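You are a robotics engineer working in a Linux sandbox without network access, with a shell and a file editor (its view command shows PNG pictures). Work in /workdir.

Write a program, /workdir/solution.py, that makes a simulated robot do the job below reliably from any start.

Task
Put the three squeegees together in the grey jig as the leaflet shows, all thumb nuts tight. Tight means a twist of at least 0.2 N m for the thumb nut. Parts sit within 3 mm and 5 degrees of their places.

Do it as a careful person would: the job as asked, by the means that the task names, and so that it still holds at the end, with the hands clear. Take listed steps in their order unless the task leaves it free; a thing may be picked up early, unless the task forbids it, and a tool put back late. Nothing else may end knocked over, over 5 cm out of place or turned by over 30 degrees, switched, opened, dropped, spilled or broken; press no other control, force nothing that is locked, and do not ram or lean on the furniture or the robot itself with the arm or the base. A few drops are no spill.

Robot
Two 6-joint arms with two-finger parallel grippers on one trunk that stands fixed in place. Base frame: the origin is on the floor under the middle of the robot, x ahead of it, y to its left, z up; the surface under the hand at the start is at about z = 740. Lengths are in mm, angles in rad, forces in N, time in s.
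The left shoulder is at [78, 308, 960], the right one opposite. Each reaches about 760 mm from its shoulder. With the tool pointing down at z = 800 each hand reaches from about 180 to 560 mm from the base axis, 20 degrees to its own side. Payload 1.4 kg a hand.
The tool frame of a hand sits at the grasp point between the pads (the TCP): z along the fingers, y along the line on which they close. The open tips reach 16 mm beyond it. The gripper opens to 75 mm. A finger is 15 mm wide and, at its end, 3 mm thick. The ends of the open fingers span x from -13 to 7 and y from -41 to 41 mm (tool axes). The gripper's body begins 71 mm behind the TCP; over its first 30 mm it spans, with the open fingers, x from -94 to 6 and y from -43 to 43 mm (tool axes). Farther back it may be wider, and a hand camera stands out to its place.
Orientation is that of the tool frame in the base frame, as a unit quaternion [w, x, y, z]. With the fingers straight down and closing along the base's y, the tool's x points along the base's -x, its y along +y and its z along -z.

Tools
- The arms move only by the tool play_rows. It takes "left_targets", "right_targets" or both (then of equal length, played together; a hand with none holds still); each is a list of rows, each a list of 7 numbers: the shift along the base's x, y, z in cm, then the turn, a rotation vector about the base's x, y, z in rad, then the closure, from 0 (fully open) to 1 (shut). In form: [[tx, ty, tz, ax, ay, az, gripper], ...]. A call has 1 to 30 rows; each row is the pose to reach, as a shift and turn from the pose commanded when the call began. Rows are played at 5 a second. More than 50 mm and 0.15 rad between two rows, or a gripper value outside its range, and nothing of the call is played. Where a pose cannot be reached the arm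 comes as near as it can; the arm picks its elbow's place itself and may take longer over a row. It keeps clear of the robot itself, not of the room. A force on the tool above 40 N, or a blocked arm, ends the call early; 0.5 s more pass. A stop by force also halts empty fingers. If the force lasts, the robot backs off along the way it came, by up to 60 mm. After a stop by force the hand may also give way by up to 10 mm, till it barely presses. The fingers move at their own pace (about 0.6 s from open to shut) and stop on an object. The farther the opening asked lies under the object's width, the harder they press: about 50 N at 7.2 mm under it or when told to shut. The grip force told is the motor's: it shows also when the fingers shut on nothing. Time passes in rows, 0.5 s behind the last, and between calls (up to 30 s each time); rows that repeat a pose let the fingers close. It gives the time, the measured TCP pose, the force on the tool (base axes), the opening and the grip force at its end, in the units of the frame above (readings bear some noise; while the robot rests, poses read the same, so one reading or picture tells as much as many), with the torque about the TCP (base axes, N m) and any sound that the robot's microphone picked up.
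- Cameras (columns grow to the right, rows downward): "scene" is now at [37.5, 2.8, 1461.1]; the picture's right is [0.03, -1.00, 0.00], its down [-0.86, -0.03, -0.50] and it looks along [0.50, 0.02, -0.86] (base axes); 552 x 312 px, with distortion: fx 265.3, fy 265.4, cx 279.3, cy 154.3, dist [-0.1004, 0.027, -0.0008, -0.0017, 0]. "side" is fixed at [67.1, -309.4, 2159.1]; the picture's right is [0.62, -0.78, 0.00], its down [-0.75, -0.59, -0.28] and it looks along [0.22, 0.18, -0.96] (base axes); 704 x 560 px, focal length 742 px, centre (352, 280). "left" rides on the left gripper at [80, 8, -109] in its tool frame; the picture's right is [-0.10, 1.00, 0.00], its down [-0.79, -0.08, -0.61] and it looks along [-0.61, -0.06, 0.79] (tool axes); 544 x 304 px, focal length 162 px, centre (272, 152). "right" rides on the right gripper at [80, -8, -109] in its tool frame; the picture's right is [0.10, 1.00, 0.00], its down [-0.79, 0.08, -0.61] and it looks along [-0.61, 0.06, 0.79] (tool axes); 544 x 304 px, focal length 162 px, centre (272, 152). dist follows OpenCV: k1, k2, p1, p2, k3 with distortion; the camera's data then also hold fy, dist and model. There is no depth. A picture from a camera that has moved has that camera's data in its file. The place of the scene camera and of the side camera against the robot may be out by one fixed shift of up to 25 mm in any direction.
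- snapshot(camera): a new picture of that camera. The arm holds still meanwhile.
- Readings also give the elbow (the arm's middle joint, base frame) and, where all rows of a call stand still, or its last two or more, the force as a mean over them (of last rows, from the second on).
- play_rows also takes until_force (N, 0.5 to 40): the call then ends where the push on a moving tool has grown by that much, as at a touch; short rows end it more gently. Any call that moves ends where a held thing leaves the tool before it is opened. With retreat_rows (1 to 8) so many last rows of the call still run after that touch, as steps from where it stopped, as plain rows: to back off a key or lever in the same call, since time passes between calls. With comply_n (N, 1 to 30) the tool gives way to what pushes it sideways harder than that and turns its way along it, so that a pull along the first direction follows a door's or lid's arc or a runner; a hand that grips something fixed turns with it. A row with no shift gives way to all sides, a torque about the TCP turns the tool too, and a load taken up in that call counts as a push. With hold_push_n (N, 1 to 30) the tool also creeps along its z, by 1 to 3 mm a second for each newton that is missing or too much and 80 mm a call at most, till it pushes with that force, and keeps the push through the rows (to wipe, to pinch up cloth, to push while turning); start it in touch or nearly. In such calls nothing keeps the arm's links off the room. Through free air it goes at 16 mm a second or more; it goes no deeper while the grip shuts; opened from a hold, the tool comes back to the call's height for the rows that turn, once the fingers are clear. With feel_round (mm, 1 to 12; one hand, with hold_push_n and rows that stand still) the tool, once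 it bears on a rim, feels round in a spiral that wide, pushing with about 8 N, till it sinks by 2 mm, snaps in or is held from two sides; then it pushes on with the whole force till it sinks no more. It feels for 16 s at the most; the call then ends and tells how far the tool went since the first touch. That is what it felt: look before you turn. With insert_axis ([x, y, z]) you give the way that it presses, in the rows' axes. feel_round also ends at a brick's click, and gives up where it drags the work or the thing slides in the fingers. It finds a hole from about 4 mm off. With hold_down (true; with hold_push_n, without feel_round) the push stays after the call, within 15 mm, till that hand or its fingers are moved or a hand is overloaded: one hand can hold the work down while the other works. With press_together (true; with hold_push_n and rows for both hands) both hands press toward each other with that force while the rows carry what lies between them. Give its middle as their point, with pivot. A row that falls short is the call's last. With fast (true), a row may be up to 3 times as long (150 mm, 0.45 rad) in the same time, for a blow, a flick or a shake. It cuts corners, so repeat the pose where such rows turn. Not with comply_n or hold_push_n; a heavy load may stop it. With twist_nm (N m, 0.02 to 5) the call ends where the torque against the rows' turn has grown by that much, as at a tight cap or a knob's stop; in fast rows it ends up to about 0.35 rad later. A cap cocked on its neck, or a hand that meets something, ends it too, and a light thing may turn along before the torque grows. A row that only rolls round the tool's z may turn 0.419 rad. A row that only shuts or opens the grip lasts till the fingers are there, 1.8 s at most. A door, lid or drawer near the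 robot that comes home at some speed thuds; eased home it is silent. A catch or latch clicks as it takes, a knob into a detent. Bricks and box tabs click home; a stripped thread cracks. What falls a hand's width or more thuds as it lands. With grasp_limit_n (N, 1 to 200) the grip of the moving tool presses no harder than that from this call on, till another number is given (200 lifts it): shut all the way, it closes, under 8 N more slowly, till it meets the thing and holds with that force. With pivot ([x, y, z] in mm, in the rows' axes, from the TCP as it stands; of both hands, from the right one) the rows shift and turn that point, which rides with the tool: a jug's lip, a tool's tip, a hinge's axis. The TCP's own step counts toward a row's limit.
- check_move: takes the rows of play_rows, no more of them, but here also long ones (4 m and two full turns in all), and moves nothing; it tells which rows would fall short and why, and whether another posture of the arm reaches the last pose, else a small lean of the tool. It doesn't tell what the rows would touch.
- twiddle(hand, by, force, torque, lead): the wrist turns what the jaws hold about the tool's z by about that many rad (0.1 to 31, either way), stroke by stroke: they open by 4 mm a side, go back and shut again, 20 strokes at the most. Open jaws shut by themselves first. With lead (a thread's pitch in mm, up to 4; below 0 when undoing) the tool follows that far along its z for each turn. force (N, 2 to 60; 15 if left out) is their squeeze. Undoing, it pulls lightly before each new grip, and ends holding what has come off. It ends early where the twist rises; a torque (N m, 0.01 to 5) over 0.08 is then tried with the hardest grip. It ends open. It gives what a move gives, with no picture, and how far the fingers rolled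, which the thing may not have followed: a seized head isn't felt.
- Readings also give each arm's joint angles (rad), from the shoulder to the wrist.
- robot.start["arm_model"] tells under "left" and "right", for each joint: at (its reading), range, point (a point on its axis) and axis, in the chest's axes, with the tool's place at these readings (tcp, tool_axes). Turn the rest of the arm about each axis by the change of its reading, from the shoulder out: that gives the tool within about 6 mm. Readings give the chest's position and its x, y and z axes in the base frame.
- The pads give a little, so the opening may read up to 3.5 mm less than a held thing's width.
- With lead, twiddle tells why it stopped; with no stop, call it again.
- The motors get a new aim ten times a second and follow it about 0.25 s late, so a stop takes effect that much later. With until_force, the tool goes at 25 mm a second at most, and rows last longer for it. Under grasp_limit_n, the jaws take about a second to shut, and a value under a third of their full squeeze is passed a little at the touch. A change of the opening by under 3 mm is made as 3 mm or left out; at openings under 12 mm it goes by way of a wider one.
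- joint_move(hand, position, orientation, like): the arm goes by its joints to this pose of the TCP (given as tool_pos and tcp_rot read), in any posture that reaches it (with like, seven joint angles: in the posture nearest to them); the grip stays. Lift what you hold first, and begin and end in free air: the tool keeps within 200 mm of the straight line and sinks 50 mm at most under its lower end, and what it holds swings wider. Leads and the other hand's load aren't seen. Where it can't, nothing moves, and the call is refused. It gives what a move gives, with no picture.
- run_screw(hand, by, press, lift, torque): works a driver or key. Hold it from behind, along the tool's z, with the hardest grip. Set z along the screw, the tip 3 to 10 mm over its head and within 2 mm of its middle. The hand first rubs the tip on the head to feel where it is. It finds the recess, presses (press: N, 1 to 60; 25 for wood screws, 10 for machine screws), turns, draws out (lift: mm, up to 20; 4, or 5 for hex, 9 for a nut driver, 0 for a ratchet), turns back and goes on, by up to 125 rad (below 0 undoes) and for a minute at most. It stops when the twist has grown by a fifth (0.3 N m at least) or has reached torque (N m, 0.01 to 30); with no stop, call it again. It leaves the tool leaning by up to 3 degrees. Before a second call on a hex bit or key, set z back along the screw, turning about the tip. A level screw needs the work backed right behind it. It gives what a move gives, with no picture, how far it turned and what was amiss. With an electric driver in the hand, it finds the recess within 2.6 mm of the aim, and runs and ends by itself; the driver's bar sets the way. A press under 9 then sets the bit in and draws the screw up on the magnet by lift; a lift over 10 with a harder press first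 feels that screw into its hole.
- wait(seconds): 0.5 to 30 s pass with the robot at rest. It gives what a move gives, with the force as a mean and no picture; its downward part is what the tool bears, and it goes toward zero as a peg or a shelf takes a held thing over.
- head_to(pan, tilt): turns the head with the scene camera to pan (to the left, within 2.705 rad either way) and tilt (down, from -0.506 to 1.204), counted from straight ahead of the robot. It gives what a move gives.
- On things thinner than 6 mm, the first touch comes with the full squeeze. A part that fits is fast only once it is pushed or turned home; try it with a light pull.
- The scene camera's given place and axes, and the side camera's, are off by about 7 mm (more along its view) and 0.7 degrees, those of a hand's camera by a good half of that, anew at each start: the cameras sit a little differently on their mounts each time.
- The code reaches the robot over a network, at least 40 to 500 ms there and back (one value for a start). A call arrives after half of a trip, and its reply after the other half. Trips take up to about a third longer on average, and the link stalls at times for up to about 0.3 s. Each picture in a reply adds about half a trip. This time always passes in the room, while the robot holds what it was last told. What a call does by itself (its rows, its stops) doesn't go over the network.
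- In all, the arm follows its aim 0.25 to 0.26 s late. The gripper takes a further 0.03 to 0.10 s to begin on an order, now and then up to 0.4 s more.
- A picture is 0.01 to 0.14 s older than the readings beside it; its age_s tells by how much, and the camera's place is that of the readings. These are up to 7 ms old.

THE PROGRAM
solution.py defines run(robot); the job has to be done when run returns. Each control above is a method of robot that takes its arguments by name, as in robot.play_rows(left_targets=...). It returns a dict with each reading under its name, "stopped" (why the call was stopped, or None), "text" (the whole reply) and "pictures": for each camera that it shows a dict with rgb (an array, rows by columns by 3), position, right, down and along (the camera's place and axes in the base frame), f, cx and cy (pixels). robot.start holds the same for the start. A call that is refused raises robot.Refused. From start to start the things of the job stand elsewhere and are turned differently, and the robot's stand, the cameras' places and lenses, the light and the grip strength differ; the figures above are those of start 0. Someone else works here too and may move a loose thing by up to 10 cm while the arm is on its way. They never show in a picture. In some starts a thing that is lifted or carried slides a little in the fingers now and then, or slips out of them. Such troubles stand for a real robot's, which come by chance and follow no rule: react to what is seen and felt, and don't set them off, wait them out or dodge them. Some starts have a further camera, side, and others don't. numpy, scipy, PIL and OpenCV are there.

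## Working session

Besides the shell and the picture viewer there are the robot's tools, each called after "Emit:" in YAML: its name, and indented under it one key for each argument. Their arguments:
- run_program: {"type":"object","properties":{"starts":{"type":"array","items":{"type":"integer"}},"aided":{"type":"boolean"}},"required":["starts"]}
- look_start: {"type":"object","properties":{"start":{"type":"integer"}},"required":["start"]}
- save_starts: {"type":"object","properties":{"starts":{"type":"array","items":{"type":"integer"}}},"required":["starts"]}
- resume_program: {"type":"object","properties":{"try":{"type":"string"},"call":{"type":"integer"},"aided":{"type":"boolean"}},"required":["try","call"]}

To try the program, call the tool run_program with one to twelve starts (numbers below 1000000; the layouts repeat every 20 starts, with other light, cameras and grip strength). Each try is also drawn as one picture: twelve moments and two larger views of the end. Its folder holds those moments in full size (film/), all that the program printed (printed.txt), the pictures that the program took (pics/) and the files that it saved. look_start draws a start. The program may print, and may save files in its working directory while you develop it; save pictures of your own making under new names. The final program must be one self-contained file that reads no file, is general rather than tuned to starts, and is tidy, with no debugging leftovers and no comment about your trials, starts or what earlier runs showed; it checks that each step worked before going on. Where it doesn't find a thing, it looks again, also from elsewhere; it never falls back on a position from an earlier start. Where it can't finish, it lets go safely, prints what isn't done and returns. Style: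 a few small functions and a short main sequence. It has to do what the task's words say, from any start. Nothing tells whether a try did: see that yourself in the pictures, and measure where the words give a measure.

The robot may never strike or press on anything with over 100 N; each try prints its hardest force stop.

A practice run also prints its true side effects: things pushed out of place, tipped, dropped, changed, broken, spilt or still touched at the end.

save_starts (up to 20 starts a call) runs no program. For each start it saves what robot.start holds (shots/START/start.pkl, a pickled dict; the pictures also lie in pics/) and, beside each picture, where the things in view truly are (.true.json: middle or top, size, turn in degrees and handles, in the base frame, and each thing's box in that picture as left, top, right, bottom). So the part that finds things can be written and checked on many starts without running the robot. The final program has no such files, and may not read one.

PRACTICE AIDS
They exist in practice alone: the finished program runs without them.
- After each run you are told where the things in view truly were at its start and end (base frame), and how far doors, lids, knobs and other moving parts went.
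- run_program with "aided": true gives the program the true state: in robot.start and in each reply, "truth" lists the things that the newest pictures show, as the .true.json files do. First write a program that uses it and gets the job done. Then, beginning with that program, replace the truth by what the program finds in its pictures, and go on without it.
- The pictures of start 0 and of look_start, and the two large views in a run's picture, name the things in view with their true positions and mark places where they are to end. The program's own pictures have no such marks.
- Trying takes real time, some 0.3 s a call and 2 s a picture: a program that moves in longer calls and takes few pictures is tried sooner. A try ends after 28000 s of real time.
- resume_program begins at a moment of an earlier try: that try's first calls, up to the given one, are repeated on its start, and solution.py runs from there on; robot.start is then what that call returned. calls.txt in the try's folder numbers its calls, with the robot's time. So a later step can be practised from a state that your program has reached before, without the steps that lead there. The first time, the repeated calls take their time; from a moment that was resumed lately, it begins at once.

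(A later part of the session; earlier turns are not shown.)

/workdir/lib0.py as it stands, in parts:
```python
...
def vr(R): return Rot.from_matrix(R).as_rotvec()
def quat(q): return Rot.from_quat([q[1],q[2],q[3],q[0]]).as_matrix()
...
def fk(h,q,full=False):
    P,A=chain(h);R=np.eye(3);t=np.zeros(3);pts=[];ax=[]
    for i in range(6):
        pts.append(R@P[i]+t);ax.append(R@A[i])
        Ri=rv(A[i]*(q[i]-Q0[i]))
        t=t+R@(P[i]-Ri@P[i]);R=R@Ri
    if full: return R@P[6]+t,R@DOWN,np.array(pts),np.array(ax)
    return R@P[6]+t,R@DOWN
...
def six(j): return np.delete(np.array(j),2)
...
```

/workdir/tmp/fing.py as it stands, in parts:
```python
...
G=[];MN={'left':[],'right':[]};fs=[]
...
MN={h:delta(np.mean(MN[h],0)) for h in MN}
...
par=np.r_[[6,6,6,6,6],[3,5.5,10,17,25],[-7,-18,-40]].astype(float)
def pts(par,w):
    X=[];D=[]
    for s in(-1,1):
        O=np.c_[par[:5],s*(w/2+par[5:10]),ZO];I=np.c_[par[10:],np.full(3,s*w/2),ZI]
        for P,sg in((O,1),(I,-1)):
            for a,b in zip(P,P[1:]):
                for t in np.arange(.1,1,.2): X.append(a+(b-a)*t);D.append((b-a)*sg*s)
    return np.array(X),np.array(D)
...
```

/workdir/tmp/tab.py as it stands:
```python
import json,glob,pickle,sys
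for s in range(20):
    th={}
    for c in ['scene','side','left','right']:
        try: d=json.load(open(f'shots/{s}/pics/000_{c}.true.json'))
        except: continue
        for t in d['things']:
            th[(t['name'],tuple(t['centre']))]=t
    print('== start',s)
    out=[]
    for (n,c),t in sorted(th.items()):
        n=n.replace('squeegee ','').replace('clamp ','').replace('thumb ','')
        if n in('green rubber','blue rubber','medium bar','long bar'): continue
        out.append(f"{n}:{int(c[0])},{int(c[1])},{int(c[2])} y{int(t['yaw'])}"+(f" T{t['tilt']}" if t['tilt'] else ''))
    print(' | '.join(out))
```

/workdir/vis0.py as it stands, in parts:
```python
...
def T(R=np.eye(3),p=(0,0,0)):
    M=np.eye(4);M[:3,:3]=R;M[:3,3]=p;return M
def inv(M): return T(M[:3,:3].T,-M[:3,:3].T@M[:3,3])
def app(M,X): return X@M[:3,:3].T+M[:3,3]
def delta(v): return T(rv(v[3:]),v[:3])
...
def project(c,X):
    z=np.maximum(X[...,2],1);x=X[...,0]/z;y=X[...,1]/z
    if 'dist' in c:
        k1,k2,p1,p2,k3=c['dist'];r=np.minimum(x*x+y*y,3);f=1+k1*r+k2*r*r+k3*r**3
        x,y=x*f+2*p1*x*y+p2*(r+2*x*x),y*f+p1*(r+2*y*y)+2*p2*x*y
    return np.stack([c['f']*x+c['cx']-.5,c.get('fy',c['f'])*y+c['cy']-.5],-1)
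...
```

View /workdir/start0/pics/000_scene.png

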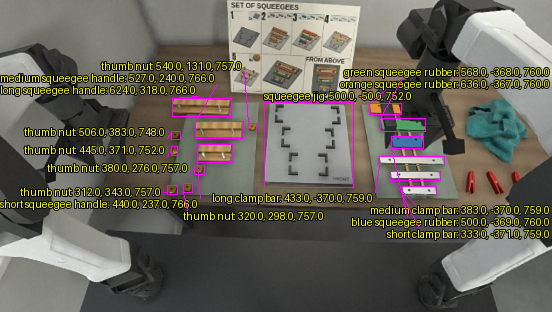

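```bash
cd /workdir; python3 tmp/tab.py; ls runs; ls runs/005_start6/pics | head -80 | tr '\n' ' '; cat tmp/fing.py; cat tmp/km.py
```

```text
== start 0
long handle:624,318,766 y-91 | medium handle:527,240,766 y-88 | orange rubber:636,-367,760 y-89 | short bar:333,-371,759 y-89 | short handle:440,237,766 y-88 | jig:500,-50,752 y-90 | nut:312,343,757 y95 | nut:320,298,757 y-5 | nut:380,276,757 y171 | nut:445,371,752 y81 T52 | nut:506,383,748 y176 | nut:540,131,757 y-157
== start 1
long handle:576,360,766 y-95 | medium handle:489,367,766 y-95 | orange rubber:587,-223,760 y-87 | short bar:284,-241,759 y-87 | short handle:402,375,766 y-95 | jig:450,50,752 y-90 | nut:293,330,757 y109 | nut:332,377,757 y-73 | nut:347,246,752 y173 T51 | nut:367,484,757 y55 | nut:396,257,757 y120 | nut:495,478,757 y-47
== start 2
long handle:579,451,766 y95 | medium handle:463,424,766 y-98 | orange rubber:533,-181,760 y-90 | short bar:230,-184,759 y-90 | short handle:372,432,766 y97 | jig:400,100,752 y-90 | nut:203,273,753 y-84 T90 | nut:232,328,757 y39 | nut:301,288,757 y-85 | nut:363,516,757 y-178 | nut:375,348,757 y149 | nut:473,288,757 y-94
== start 3
long handle:662,469,766 y-90 | medium handle:542,388,766 y-91 | orange rubber:633,-184,760 y-91 | short bar:331,-177,759 y-91 | short handle:455,389,766 y-91 | jig:500,100,752 y-90 | nut:307,465,753 y-91 T90 | nut:336,332,757 y-81 | nut:421,287,757 y-28 | nut:421,511,757 y80 | nut:505,511,757 y-25 | nut:584,520,752 y-178 T48
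== start 4
long handle:635,395,766 y-90 | medium handle:548,395,766 y-90 | orange rubber:634,-226,760 y-88 | short bar:331,-237,759 y-88 | short handle:425,374,766 y95 | jig:500,100,752 y-90 | nut:329,274,757 y90 | nut:377,534,753 y-3 T90 | nut:416,255,753 y-173 T90 | nut:429,504,757 y-34 | nut:479,530,750 y40 T13 | nut:556,283,757 y118
== start 5
long handle:638,404,766 y-89 | medium handle:551,402,766 y-89 | orange rubber:630,-183,760 y-90 | short bar:327,-184,759 y-90 | short handle:414,418,766 y89 | jig:456,110,752 y92 | nut:328,458,757 y17 | nut:342,512,757 y-114 | nut:349,358,757 y26 | nut:444,539,753 y179 T90 | nut:486,308,757 y151 | nut:567,520,757 y-57
== start 6
long handle:580,327,766 y-85 | medium handle:493,320,766 y-85 | orange rubber:586,-311,760 y-96 | short bar:284,-282,759 y-96 | short handle:407,312,766 y-85 | jig:450,0,752 y-90 | nut:272,301,757 y-32 | nut:348,256,757 y67 | nut:353,429,757 y-59 | nut:387,388,757 y3 | nut:434,432,757 y-122 | nut:516,182,753 y4 T90
== start 7
long handle:631,351,766 y88 | medium handle:603,191,766 y-170 | orange rubber:638,-290,760 y-86 | short bar:336,-311,759 y-86 | short handle:461,295,766 y-90 | jig:500,0,752 y-90 | nut:332,432,749 y65 T13 | nut:373,261,757 y58 | nut:437,200,757 y15 | nut:465,406,757 y-1 | nut:487,183,757 y25 | nut:561,354,757 y31
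== start 8
long handle:584,249,766 y-90 | medium handle:494,355,766 y99 | orange rubber:598,-363,760 y-91 | short bar:295,-361,759 y-91 | short handle:410,248,766 y-90 | jig:450,-50,752 y-90 | nut:290,113,750 y-122 T14 | nut:292,323,757 y-83 | nut:301,261,757 y105 | nut:314,380,752 y-32 T52 | nut:339,184,757 y-57 | nut:499,140,757 y-19
== start 9
long handle:548,328,766 y-87 | medium handle:448,299,766 y-87 | orange rubber:544,-301,760 y-90 | short bar:241,-301,759 y-90 | short handle:361,294,766 y-87 | jig:400,0,752 y-90 | nut:209,330,753 y-86 T90 | nut:209,402,751 y-26 T49 | nut:221,216,752 y-24 T51 | nut:308,209,757 y-73 | nut:389,209,757 y-154 | nut:407,432,750 y36 T14
== start 10
long handle:634,415,766 y-87 | medium handle:547,410,766 y-87 | orange rubber:655,-234,760 y-90 | short bar:352,-232,759 y-90 | short handle:460,405,766 y-87 | jig:500,50,752 y-90 | nut:322,289,752 y133 T53 | nut:331,452,757 y-123 | nut:386,340,757 y44 | nut:458,294,757 y-64 | nut:484,225,748 y-67 | nut:585,305,757 y-86
== start 11
long handle:671,477,766 y100 | medium handle:539,405,766 y-92 | orange rubber:639,-196,760 y-90 | short bar:336,-194,759 y-90 | short handle:367,392,766 y-106 | jig:500,100,752 y-90 | nut:331,289,757 y62 | nut:371,520,757 y94 | nut:438,518,757 y-96 | nut:448,260,748 y17 | nut:512,267,753 y177 T90 | nut:607,319,757 y-91
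== start 12
long handle:578,464,766 y-92 | medium handle:498,395,766 y-90 | orange rubber:598,-226,760 y-91 | short bar:295,-221,759 y-91 | short handle:411,395,766 y-90 | jig:450,100,752 y-90 | nut:260,303,753 y87 T90 | nut:287,349,757 y-62 | nut:344,365,757 y27 | nut:356,506,757 y118 | nut:481,513,757 y-71 | nut:571,250,753 y1 T90
== start 13
long handle:630,311,766 y-86 | medium handle:543,305,766 y-86 | orange rubber:637,-319,760 y-93 | short bar:334,-303,759 y-93 | short handle:445,335,766 y171 | jig:500,0,752 y-90 | nut:360,183,757 y103 | nut:378,401,757 y109 | nut:434,206,757 y-89 | nut:447,444,753 y4 T90 | nut:454,263,757 y-2 | nut:558,187,757 y-62
== start 14
long handle:629,294,766 y-90 | medium handle:542,294,766 y-90 | orange rubber:641,-311,760 y-85 | short bar:339,-337,759 y-85 | short handle:455,295,766 y-90 | jig:500,0,752 y-90 | nut:306,280,753 y90 T90 | nut:309,212,750 y0 T13 | nut:398,284,757 y-170 | nut:432,412,757 y-46 | nut:484,184,757 y116 | nut:528,406,757 y-26
== start 15
long handle:636,373,766 y-103 | medium handle:534,291,766 y-94 | orange rubber:629,-309,760 y-91 | short bar:326,-306,759 y-91 | short handle:447,297,766 y-94 | jig:500,0,752 y-90 | nut:312,214,757 y20 | nut:346,416,757 y-84 | nut:379,168,752 y-33 T52 | nut:446,377,757 y-164 | nut:595,148,753 y-5 T90 | nut:645,180,757 y141
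== start 16
long handle:632,258,766 y-90 | medium handle:548,359,766 y86 | orange rubber:638,-353,760 y-90 | short bar:335,-351,759 y-90 | short handle:458,259,766 y-90 | jig:500,-50,752 y-90 | nut:311,335,750 y136 T13 | nut:365,289,757 y125 | nut:388,236,757 y172 | nut:414,142,757 y73 | nut:439,383,757 y177 | nut:491,152,757 y40
== start 17
long handle:665,333,766 y127 | medium handle:536,290,766 y-89 | orange rubber:651,-297,760 y-88 | short bar:348,-307,759 y-88 | short handle:449,289,766 y-89 | jig:500,0,752 y-90 | nut:325,260,757 y50 | nut:337,163,757 y86 | nut:365,425,753 y4 T90 | nut:380,212,757 y171 | nut:382,302,757 y94 | nut:476,170,757 y-73
== start 18
long handle:639,297,763 y93 T11 | medium handle:498,245,766 y-90 | orange rubber:584,-338,760 y-93 | short bar:282,-322,759 y-93 | short handle:411,245,766 y-90 | jig:450,-50,752 y-90 | nut:266,202,752 y149 T51 | nut:297,315,757 y-172 | nut:314,390,753 y180 T90 | nut:376,361,757 y-8 | nut:430,328,757 y71 | nut:477,356,757 y-171
== start 19
long handle:578,252,766 y-87 | medium handle:492,248,766 y-87 | orange rubber:596,-339,760 y-87 | short bar:293,-355,759 y-87 | short handle:405,244,766 y-87 | jig:450,-50,752 y-90 | nut:247,230,753 y96 T90 | nut:278,127,757 y11 | nut:405,384,748 y94 | nut:417,134,757 y164 | nut:473,356,757 y-19 | nut:488,143,757 y14
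002_start1
003_start0
004_start12
004_start19
004_start6
005_start6
006_start6
000_left.json 000_left.png 000_right.json 000_right.png 000_scene.json 000_scene.png 000_side.json 000_side.png 005_left.json 005_left.png 007_left.json 007_left.png 009_left.json 009_left.png 011_left.json 011_left.png 013_left.json 013_left.png 016_left.json 016_left.png 018_left.json 018_left.png 021_left.json 021_left.png 023_left.json 023_left.png 025_left.json 025_left.png 028_left.json 028_left.png 030_left.json 030_left.png 032_left.json 032_left.png 037_right.json 037_right.png 040_right.json 040_right.png 042_right.json 042_right.png 044_right.json 044_right.png import sys;sys.path.insert(0,'/workdir')
from vis0 import *
import pickle,glob
def nominal(h,r,c): return inv(T(quat(r[h+'_tcp_rot']),r[h+'_tool_pos']))@campose(c)
G=[];MN={'left':[],'right':[]};fs=[]
for f in sorted(glob.glob('shots/*/start.pkl')):
    d=pickle.load(open(f,'rb'))
    for h in MN:
        c=d['pictures'][h];MN[h].append(undelta(nominal(h,d,c)));G.append(dict(h=h,pics=[(c,d[h+'_grip_width'])]));fs.append(c['f'])
print('f',min(fs),max(fs),[('side' in pickle.load(open(f,'rb'))['pictures']) for f in glob.glob('shots/*/start.pkl')].count(False))
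for h in MN: print(h,np.round(np.mean(MN[h],0),4).tolist(),np.std(MN[h],0))
MN={h:delta(np.mean(MN[h],0)) for h in MN}
for s in(6,12):
    d=pickle.load(open(f'runs/004_start{s}/log.pkl','rb'))['log']
    for h in MN: G.append(dict(h=h,pics=[(e['pic'],e['read'][h+'_grip_width']) for e in d if e['tag']=='grip' and e['h']==h and e['read'][h+'_grip_width']>8]))
ZO=np.array([15,5,-8,-22,-36]);ZI=np.array([15,0,-20])
par=np.r_[[6,6,6,6,6],[3,5.5,10,17,25],[-7,-18,-40]].astype(float)
def pts(par,w):
    X=[];D=[]
    for s in(-1,1):
        O=np.c_[par[:5],s*(w/2+par[5:10]),ZO];I=np.c_[par[10:],np.full(3,s*w/2),ZI]
        for P,sg in((O,1),(I,-1)):
            for a,b in zip(P,P[1:]):
                for t in np.arange(.1,1,.2): X.append(a+(b-a)*t);D.append((b-a)*sg*s)
    return np.array(X),np.array(D)
def meas(c,M,par,w,r):
    X,D=pts(par,w);u=project(c,app(M,X));t=project(c,app(M,X+D*.01))-u;t/=np.linalg.norm(t,axis=1)[:,None];n=np.c_[t[:,1],-t[:,0]]
    im=prep(c).mean(2);s=np.arange(-r-1,r+1.01,.5);P=sample(im,u[:,None]+n[:,None]*s[None,:,None])
    Gd=(P[:,2:]-P[:,:-2]);s=s[1:-1];sc=Gd/(P[:,:-2]+10)**.5
    k=np.clip(sc.argmax(1),1,len(s)-2);j=np.arange(len(u))
    for _ in range(2): k=np.clip(k+(Gd[j,k+1]>Gd[j,k]),1,len(s)-2)
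    a,b,d=Gd[j,k-1],Gd[j,k],Gd[j,k+1]
    return u+n*(s[k]+.5*np.clip(.5*(a-d)/np.minimum(a-2*b+d,-1e-6),-1,1))[:,None],n,np.clip((b-4)/15,0,1)
for g in G: g['x']=np.zeros(6)
for r in(10,10,8,6,5,4,3,3,2,2,2):
    H=np.eye(13)*.05;b=np.zeros(13);es=[]
    for g in G:
        for rep in range(2):
            ms=[meas(c,inv(MN[g['h']]@delta(g['x'])),par,w,r) for c,w in g['pics']]
            def f(x,par): return np.r_[np.concatenate([((project(c,app(inv(MN[g['h']]@delta(x)),pts(par,w)[0]))-u)*n).sum(1) for (c,w),(u,n,_) in zip(g['pics'],ms)]),x[:3]/2.5*.3,x[3:]/.004*.3]
            e=f(g['x'],par);J=np.stack([f(g['x']+np.eye(6)[k]*1e-4,par)-e for k in range(6)],1)*1e4
            ww=np.sqrt(np.r_[np.concatenate([m[2] for m in ms])/(1+(e[:-6]/(r*.3))**2),np.ones(6)])
            if rep==1:
                Jd=np.stack([f(g['x'],par+np.eye(13)[k]*.01)-e for k in range(13)],1)*100*ww[:,None]
                Jw=J*ww[:,None];P=Jw@np.linalg.pinv(Jw);Jd-=P@Jd;H+=Jd.T@Jd;b+=Jd.T@(e*ww-P@(e*ww));es.append(np.median(np.abs(e[:-6])))
            g['x']=g['x']-np.linalg.lstsq(J*ww[:,None],e*ww,rcond=None)[0]
    par=par-np.linalg.solve(H,b)
    X=np.array([g['x'] for g in G]);print(r,np.mean(es).round(2),par,X.mean(0)[:3],X.std(0)[:3],np.degrees(X.std(0)[3:]))
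print([g['x'][:3] for g in G[-4:]])
ims=[]
for g,k in((G[-4],0),(G[-3],2),(G[3],0),(G[8],0)):
    c,w=g['pics'][k];im=cv2.resize(cv2.convertScaleAbs(c['rgb'][...,::-1],alpha=1.6),None,fx=4,fy=4,interpolation=cv2.INTER_CUBIC)
    for p in project(c,app(inv(MN[g['h']]@delta(g['x'])),pts(par,w)[0])):cv2.circle(im,tuple(np.round(((p+.5)*4-.5)).astype(int)),2,(0,0,255),-1)
    ims.append(im[440:1040,620:1560])
cv2.imwrite('tmp/z1.png',np.vstack([np.hstack(ims[i:i+2]) for i in(0,2)]))
import sys;sys.path.insert(0,'/workdir')
from vis0 import *
import pickle
F=pickle.load(open('tmp/fits.pkl','rb'))
def mount(v):
    q=six(v['read'][v['h']+'_joint angles']);p,R=fk(v['h'],q)
    return inv(T(R,p))@campose(v['c'])
for s in(12,6,19):
  for h in('left','right'):
    A=[v for v in F if v['s']==s and v['h']==h]
    for a,b in zip(A,A[1:]): b['dq']=six(b['read'][h+'_joint angles'])-six(a['read'][h+'_joint angles'])
    A[0]['dq']=np.zeros(6)
    V=[v for v in A if v['q']>.75 and v['n']>100]
    for v in V: v['Mo']=mount(v);v['qq']=six(v['read'][h+'_joint angles'])
    def torque(q):
        p,R,P,A=fk(h,q,True)
        com=[(P[1]+P[2])/2,(P[2]+P[3])/2,(P[3]+P[4])/2,P[5]+R[:,2]*45];ms=[1.4,1.0,.6,.9];up=[1,2,3,5]
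        return np.array([sum(A[j]@np.cross(c-P[j],[0,0,-9.81*m]) for c,m,u in zip(com,ms,up) if u>=j) for j in range(6)])/1000
    for v in V:v['tq']=torque(v['qq'])
    qm=np.mean([v['qq'] for v in V],0)
    def res(x,mode,out=False):
        r=[]
        for v in V:
            q=v['qq'];qq=q+x[:6]
            if 't' in mode: qq=qq+x[12:18]*v['tq']
            if 'g' in mode: qq=qq+x[18:24]*(q-qm)
            if 'b' in mode: qq=qq+x[24:30]*np.tanh(v['dq']/.02)
            p,R=fk(h,qq);C=T(R,p)
            if 's' in mode: C=T(p=[60,300 if h=='left' else -300,900])@delta(x[30:36]*[100,100,100,1,1,1])@T(p=[-60,-300 if h=='left' else 300,-900])@C
            C=C@v['Mo']@delta(x[6:12]*[100,100,100,1,1,1])
            e=undelta(inv(v['W'])@C@v['M'])
            if v['kind'][0]=='jig':
                e=undelta(inv(C@inv(v['Mo']))@v['W']@inv(v['M'])@inv(v['Mo']));r.append(np.r_[e[:3],np.degrees(e[3:])*3])
            else: r.append(np.r_[e[:3]*[1,1,.5],0,0,0])
        if out:return np.array(r)
        return np.r_[np.ravel(r),x[:6]/.05,x[6:9]/.03,x[9:12]/.007,x[12:]/.05]
    print(s,h,len(V))
    for mode in('','t','g','b','s','gb'):
        r=least_squares(res,np.zeros(36),args=(mode,));e=res(r.x,mode,True);x=r.x
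        ex={'':x[:0],'t':np.degrees(x[12:18]),'g':x[18:24]*100,'b':np.degrees(x[24:30]),'s':np.r_[x[30:33]*100,np.degrees(x[33:])],'gb':np.r_[x[18:24]*100,np.degrees(x[24:30])]}[mode]
        print('  %2s %4.0f'%(mode,r.cost),'off',np.degrees(x[:6]),'mnt',x[6:9]*100,ex,'rms',e[:,:3].std(0),e[:,3:].std(0)/3)
```

```bash
cd /workdir; cat > tmp/a1.py <<'E'
import sys;sys.path.insert(0,'/workdir')
from vis0 import *
import pickle,glob
d=pickle.load(open('shots/3/start.pkl','rb'))
print([k for k in d]); print(d['arm_model']['left'])
E=[]
for s in range(40):
    d=pickle.load(open(f'shots/{s}/start.pkl','rb'))
    for h in('left','right'):
        p,R=fk(h,six(d[h+'_joint angles']));E.append(np.r_[p-d[h+'_tool_pos'],np.degrees(vr(R@quat(d[h+'_tcp_rot']).T))])
    if s<6: print(d['chest position'],d['left_tool_pos'],d['right_tool_pos'],d['head pan, tilt'],d['pictures']['scene']['position'],d['pictures']['scene']['f'])
E=np.array(E);print(E.mean(0),E.std(0))
for s in (6,19):
    d=pickle.load(open(f'runs/004_start{s}/log.pkl','rb'))['log']
    last=None
    for e in d:
        for t in e.get('truth',[]) or []:
            if 'jig' in t['name'] and (t['centre'],t['yaw'])!=last: last=(t['centre'],t['yaw']);print(s,e['tag'],e['h'],e['read'][e['h']+'_tool_pos'],last)
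    print(d[0].keys())
E
python3 tmp/a1.py
```

```text
['stopped', 'text', 'clock', 'left_tool_pos', 'left_tcp_rot', 'left_contact_force', 'left_wrist_torque', 'left_grip_width', 'left_gripper_force', 'left_joint angles', 'left_elbow', 'right_tool_pos', 'right_tcp_rot', 'right_contact_force', 'right_wrist_torque', 'right_grip_width', 'right_gripper_force', 'right_joint angles', 'right_elbow', 'chest position', 'chest axes', 'head pan, tilt', 'pictures', 'arm_model']
{'at': [0.19426, 0.12043, 0.0, 1.5769, 1.44862, 1.56765, 0.19338], 'range': [[-2.58309, 3.01942], [-1.53589, 2.05949], [0.0, 0.0], [0.03491, 3.05433], [-1.53589, 1.53589], [0.03491, 3.10669], [-2.05949, 2.05949]], 'point': [[60.0, 300.0, -40.9], [79.6, 296.1, 0.0], [79.6, 296.1, 0.0], [110.8, 290.0, 262.1], [356.7, 241.6, 290.7], [395.1, 234.1, 216.5], [356.2, 241.6, 181.4]], 'axis': [[0.0, 0.0, -1.0], [0.193, 0.9812, 0.0], [0.0, 0.0, 0.0], [0.193, 0.9812, 0.0], [0.193, 0.9812, 0.0], [0.9812, -0.193, -0.0044], [0.005, 0.0022, 1.0]], 'slides': [False, False, False, False, False, False, False], 'tcp': [311.5, 241.4, 50.6], 'tool_axes': [[-1.0, 0.0008, 0.005], [0.0007, 1.0, -0.0022], [-0.005, -0.0022, -1.0]]}
[0.2, 0.2, 960.0] [289.6, 419.0, 959.5] [324.2, -225.4, 1018.6] [0.033, 1.044] [  37.5    2.8 1461.1] 265.3
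[0.1, -0.2, 960.0] [313.7, 116.1, 960.3] [268.3, -455.9, 959.4] [0.257, 0.969] [  41.3   23.  1467.6] 238.8
[-0.3, -0.1, 960.0] [347.3, 188.4, 960.7] [265.6, -63.8, 990.2] [0.246, 1.105] [  29.4   19.  1456.2] 216.0
[0.1, -0.1, 960.0] [311.3, 241.3, 1010.6] [284.8, -427.8, 958.6] [0.094, 1.03] [  38.4    8.  1462.2] 222.2
[0.1, 0.1, 960.0] [333.1, 263.8, 983.7] [270.2, -40.0, 960.3] [0.152, 1.037] [  37.2   12.7 1461.8] 290.7
[-0.1, -0.2, 960.2] [226.2, 496.8, 1001.3] [288.4, -421.2, 1017.8] [0.243, 0.993] [  39.7   21.3 1465.5] 252.8
[-0.04  0.01 -0.02 -0.    0.01 -0.01] [0.24 0.22 0.24 0.07 0.07 0.05]
dict_keys(['h', 'tag', 'pic'])
dict_keys(['h', 'tag', 'pic'])
```

View /workdir/tmp/z1.png

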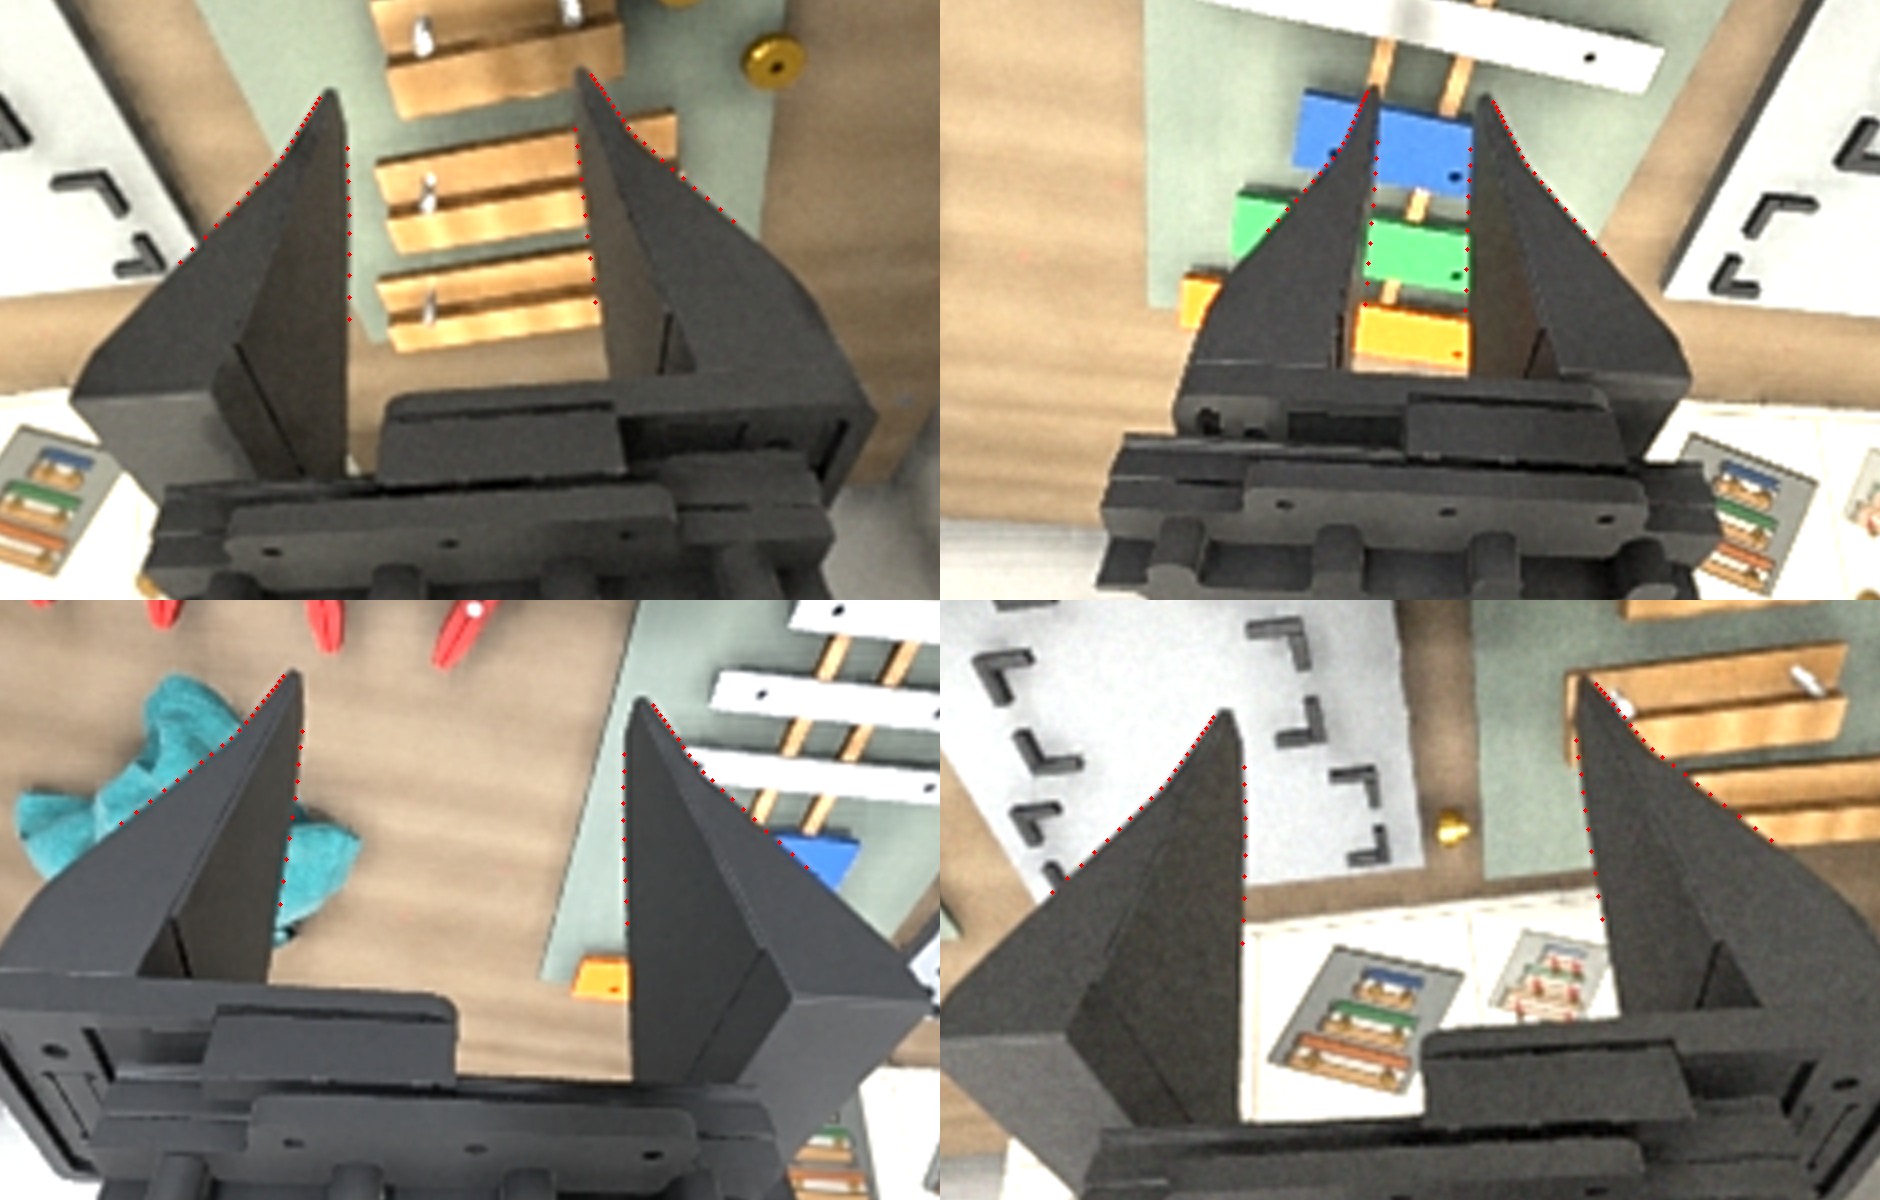

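```bash
cd /workdir; python3 - <<'E'
s=open('tmp/fing.py').read()
s=s.replace("ZO=np.array([15,5,-8,-22,-36]);ZI=np.array([15,0,-20])","ZO=np.array([14,5,-8,-22,-36]);ZI=np.array([15,0,-20])")
s=s.replace("[-7,-18,-40]].astype(float)","[-7,-18,-32],[16,16]].astype(float)")
s=s.replace("I=np.c_[par[10:],","I=np.c_[par[10:13],")
s=s.replace("    return np.array(X),np.array(D)","""        for y in(.8,1.5,2.2): X.append([5,s*(w/2+y),par[13]]);D.append([0,s*s,0])
        for x in(2,-.5,-3): X.append([x,s*w/2,par[14]]);D.append([s,0,0])
    return np.array(X),np.array(D)""")
s=s.replace("np.eye(13)","np.eye(15)").replace("np.zeros(13)","np.zeros(15)").replace("range(13)","range(15)")
s=s.replace("for r in(10,10,8,6,5,4,3,3,2,2,2):","for r in(8,6,5,4,3,3,2,2,2,2,2,2):")
s=s.replace("    X=np.array([g['x'] for g in G]);","""    if r<4:
        mu=np.mean([g['x'] for g in G],0);rows=[];ee=[]
        for g in G[::6]+G[-4:]:
            for c,w in g['pics']:
                M0=inv(MN[g['h']]@delta(g['x']));M1=inv(MN[g['h']]@delta(g['x']-mu));X,D=pts(par,w);u=project(c,app(M0,X));t=project(c,app(M0,X+D*.01))-u;t/=np.linalg.norm(t,axis=1)[:,None];n=np.c_[t[:,1],-t[:,0]]
                ff=lambda p:((project(c,app(M1,pts(p,w)[0]))-u)*n).sum(1)
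                e=ff(par);ee.append(e);rows.append(np.stack([ff(par+np.eye(15)[k]*.01)-e for k in range(15)],1)*100)
        A=np.vstack(rows);ee=np.concatenate(ee);dp=np.linalg.solve(A.T@A+np.eye(15)*.01,A.T@ee);print('   mu',mu[:3],np.degrees(mu[3:]),'regauge rms',(ee-A@dp).std());par=par-dp
        for g in G:g['x']=g['x']-mu
    X=np.array([g['x'] for g in G]);""")
s=s.replace("im[440:1040,620:1560]","im[440:800,800:1400]")
open('tmp/fing2.py','w').write(s)
E
time python3 tmp/fing2.py
```

```text
f 162.3 162.3 0
left [79.7222, 7.4115, -109.3133, -0.4969, -0.5474, 1.6018] [0.18 0.18 0.15 0.   0.   0.  ]
right [80.9808, -8.6468, -108.9689, -0.5332, -0.484, 1.4151] [0.17 0.18 0.15 0.   0.   0.  ]
8 0.95 [  6.51   6.83   6.64   7.08   7.75   3.36   4.48   6.93  12.33  17.23  -6.38 -18.91 -31.6   19.3   17.04] [-0.16 -9.29  0.92] [1.98 2.5  4.78] [1.15 0.48 0.59]
6 0.17 [  6.03   6.12   5.7    6.5    6.42   3.18   4.71   7.29  12.06  18.13  -6.82 -19.28 -32.02  18.61  16.93] [ 0.01 -2.34  1.53] [2.19 2.16 4.64] [0.25 0.23 0.25]
5 0.12 [  5.86   5.91   5.62   6.39   6.19   3.25   4.83   7.28  12.11  18.33  -7.02 -19.49 -32.12  18.58  17.08] [ 0.01 -1.49  1.77] [2.24 2.17 4.66] [0.23 0.19 0.23]
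4 0.11 [  5.84   5.84   5.62   6.41   6.22   3.27   4.9    7.31  12.11  18.32  -7.02 -19.48 -32.12  18.63  17.12] [ 0.01 -1.47  1.94] [2.27 2.18 4.65] [0.21 0.17 0.22]
   mu [ 0.01 -1.52  1.97] [0.03 0.01 0.07] regauge rms 0.07032119042902377
3 0.11 [  5.66   6.04   4.9    6.43   6.17   2.85   4.32   7.18  10.96  17.26  -4.76 -17.67 -30.64  15.96  14.53] [ 0. -0. -0.] [2.27 2.18 4.65] [0.19 0.15 0.22]
   mu [ 0.   -0.02  0.03] [-0.01  0.01  0.06] regauge rms 0.027435234762368938
3 0.12 [  5.9    5.91   5.4    6.58   6.08   3.03   4.65   7.23  11.39  18.    -5.67 -18.72 -31.24  17.47  15.91] [-0.  0.  0.] [2.27 2.19 4.65] [0.18 0.15 0.22]
   mu [ 0.01 -0.8   1.01] [0.03 0.01 0.06] regauge rms 0.04433266156502757
2 0.12 [  5.69   6.     5.11   6.45   6.06   2.95   4.41   7.2   11.14  17.62  -4.99 -18.08 -30.88  16.5   15.04] [-0. -0.  0.] [2.26 2.17 4.64] [0.16 0.13 0.22]
   mu [ 0.01 -0.3   0.39] [0.01 0.01 0.06] regauge rms 0.031165751804469115
2 0.11 [  5.81   5.91   5.29   6.58   6.16   3.01   4.6    7.23  11.26  17.8   -5.41 -18.44 -31.04  17.11  15.57] [-0. -0.  0.] [2.28 2.17 4.64] [0.16 0.14 0.21]
   mu [ 0.01 -0.67  0.76] [0.   0.01 0.06] regauge rms 0.038635374235641985
2 0.12 [  5.69   5.97   5.18   6.52   6.08   3.     4.47   7.2   11.14  17.67  -5.16 -18.25 -30.96  16.72  15.25] [ 0. -0.  0.] [2.28 2.19 4.64] [0.16 0.13 0.21]
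   mu [ 0.   -0.38  0.54] [0.03 0.01 0.06] regauge rms 0.03320060731265635
2 0.12 [  5.78   5.93   5.27   6.57   6.17   2.99   4.55   7.21  11.21  17.71  -5.31 -18.36 -30.97  16.94  15.43] [-0. -0.  0.] [2.28 2.18 4.64] [0.16 0.13 0.21]
   mu [ 0.   -0.59  0.66] [-0.01  0.01  0.06] regauge rms 0.03586064982480181
2 0.12 [  5.69   5.94   5.21   6.52   6.1    3.01   4.5    7.19  11.15  17.66  -5.23 -18.31 -30.98  16.76  15.31] [ 0.  0. -0.] [2.27 2.18 4.64] [0.16 0.13 0.21]
   mu [ 0.01 -0.41  0.6 ] [0.02 0.01 0.06] regauge rms 0.034172751669332216
2 0.12 [  5.79   5.95   5.27   6.57   6.16   2.98   4.54   7.2   11.21  17.72  -5.25 -18.32 -30.94  16.92  15.39] [-0. -0.  0.] [2.28 2.17 4.64] [0.16 0.13 0.21]
[array([ 2.02,  1.92, -1.17]), array([-3.91,  2.88, -9.26]), array([ 0.78, -0.78,  3.  ]), array([2.11, 1.36, 4.35])]
real	0m23.117s
user	0m26.831s
sys	0m0.425s
```

```bash
cd /workdir; ls runs/004_start6 | head; python3 - <<'E'
import sys;sys.path.insert(0,'/workdir')
from vis0 import *
import pickle
for s in (6,19):
    d=pickle.load(open(f'runs/004_start{s}/log.pkl','rb'))
    print(d.keys())
    for e in d['log']:
        if e['tag']=='jig' and 'read' in e and s==6: print(e['h'],e['read'][e['h']+'_tool_pos'],np.degrees(six(e['read'][e['h']+'_joint angles'])).round(0))
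E
grep -h -o '"name": "squeegee jig", "centre": [^]]*]' runs/004_start6/pics/*.true.json | uniq -c; cat tmp/f1.py | head -40
```

```text
calls.txt
film
film.png
log.pkl
pics
printed.txt
solution.py
dict_keys(['log', 'truth'])
left [431.2, 106.8, 816.3] [24. 51. 69. 61. 81. -1.]
left [410.0, 14.7, 804.5] [ 35.  35. 103.  15.  84.  23.]
left [455.1, 99.3, 806.0] [ 22.  30. 114.   6.  89.  56.]
left [462.4, 84.8, 859.6] [ 23.  26. 106.  23.  90.  84.]
left [381.1, -117.1, 869.7] [48. 43. 75. 44. 90. 96.]
left [367.2, 31.5, 880.7] [32. 32. 88. 56. 82. 69.]
left [412.0, 22.5, 805.6] [ 35.  33. 106.  13.  89.  27.]
left [406.5, -119.2, 826.8] [ 54.  57.  57.  43. 104.   8.]
left [396.1, 10.8, 824.2] [ 38.  58.  55.  70.  77. -24.]
left [377.4, 62.9, 870.2] [ 41.  38.  79.  64.  90. -49.]
left [464.4, -10.7, 861.6] [ 46.  60.  44.  74. 102. -86.]
left [402.7, -93.6, 821.1] [ 56.  53.  67.  51.  97. -97.]
left [447.5, 113.6, 878.1] [ 32.  37.  79.  64.  92. -89.]
left [471.2, -0.8, 812.0] [ 37.  42.  89.  21.  81. -54.]
left [430.8, 67.4, 830.3] [ 34.  54.  60.  67.  88. -26.]
left [406.9, -48.2, 887.5] [45. 30. 92. 23. 93.  9.]
left [407.6, 106.7, 822.7] [33. 52. 68. 67. 99.  1.]
left [383.6, 60.5, 844.7] [ 39.  24. 108.  25.  95.   1.]
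left [385.9, 119.2, 827.5] [ 30.  20. 119.  18.  96.  14.]
left [401.0, 62.0, 807.1] [ 38.  38.  94.  37.  89. -32.]
right [347.3, -65.0, 857.0] [37. 37. 83. 61. 87.  5.]
right [481.1, 23.9, 832.7] [ 42.  48.  72.  32.  98. -21.]
right [532.9, 9.1, 876.8] [ 38.  44.  74.  28.  93. -55.]
right [469.1, 16.5, 820.6] [ 43.  66.  39.  74.  92. -85.]
right [349.8, 53.4, 828.6] [ 59.  32. 105.  23.  97. -90.]
right [441.0, -12.5, 899.0] [ 41.  60.  33.  87.  87. -64.]
right [375.8, -56.8, 830.3] [ 41.  46.  75.  63.  90. -33.]
right [453.2, -111.8, 844.0] [26. 49. 65. 63. 90. -9.]
right [337.3, -68.6, 843.4] [39. 38. 86. 59. 93. 17.]
right [322.4, 79.0, 810.3] [ 55.  42.  87.  36. 100.  47.]
right [350.6, -25.7, 832.7] [40. 37. 88. 55. 97. 75.]
right [458.5, -93.7, 816.2] [22. 41. 86. 48. 91. 94.]
right [326.1, 75.7, 880.4] [49. 29. 93. 41. 89. 91.]
right [355.4, -113.9, 806.6] [ 29.  33. 102.  48.  97.  62.]
right [486.9, -106.5, 820.8] [22. 56. 58. 61. 91. 24.]
right [430.6, -16.5, 856.8] [38. 47. 65. 56. 93.  4.]
right [448.8, -106.6, 810.9] [27. 54. 64. 62. 92.  7.]
right [399.8, -106.5, 865.4] [32. 38. 80. 60. 96.  5.]
right [380.0, 18.7, 881.1] [ 48.  54.  49.  76.  93. -22.]
right [348.4, 75.1, 885.3] [50. 36. 80. 42. 86. 15.]
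dict_keys(['log', 'truth'])
import sys;sys.path.insert(0,'/workdir')
from vis0 import *
import pickle
out=[];ims=[]
for s in(12,6,19):
    d=pickle.load(open(f'runs/004_start{s}/log.pkl','rb'));TT={t['name']:t for t in d['truth']}
    for k,e in enumerate(d['log']):
        if e['tag'] in('scene','grip'):continue
        c=e['pic'];mask=gripmask(e['h']);C=campose(c)
        if e['tag']=='jig':
            t=dict(TT['squeegee jig']);m=jig();so=(1,);kind=('jig',)
            if s==6 and k>=5:t['centre']=[391,1,752]
            if s==19:t['centre']=[518,-36,752];t['yaw']=-88
        else:
            t=TT[e['tag']];i={100:0,150:1,200:2}[t['size'][0]];so=()
            kind=(e['tag'].split()[-1],i);m=globals()[kind[0]](i)
        W=objpose(t);M0=inv(C)@W
        res=[fit(m,M,c,mask,(5,4,3,2,2,1.5),silonly=so) for M in coarse(m,M0,c,mask,so)]
        M,q,n=max(res,key=lambda r:r[1]*r[2]**.5)
        Ct=W@inv(M);dv=undelta(inv(C)@Ct)
        print(s,k,e['h'],kind,round(q,2),n,dv[:3],np.degrees(dv[3:]))
        c.pop('im',None)
        out.append(dict(s=s,k=k,h=e['h'],kind=kind,M=M,W=W,q=q,n=n,c=c,read=e['read'],cp=e['cp'],cR=e['cR']))
        if s==12 and k in(2,9,21,24,58,64):ims.append(draw(c,[(m,M)],mask)[:600,350:1250])
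pickle.dump(out,open('tmp/fits.pkl','wb'))
cv2.imwrite('tmp/z1.png',np.vstack([np.hstack(ims[i:i+2]) for i in(0,2,4)]))grep: runs/004_start6/pics/*.true.json: No such file or directory
```

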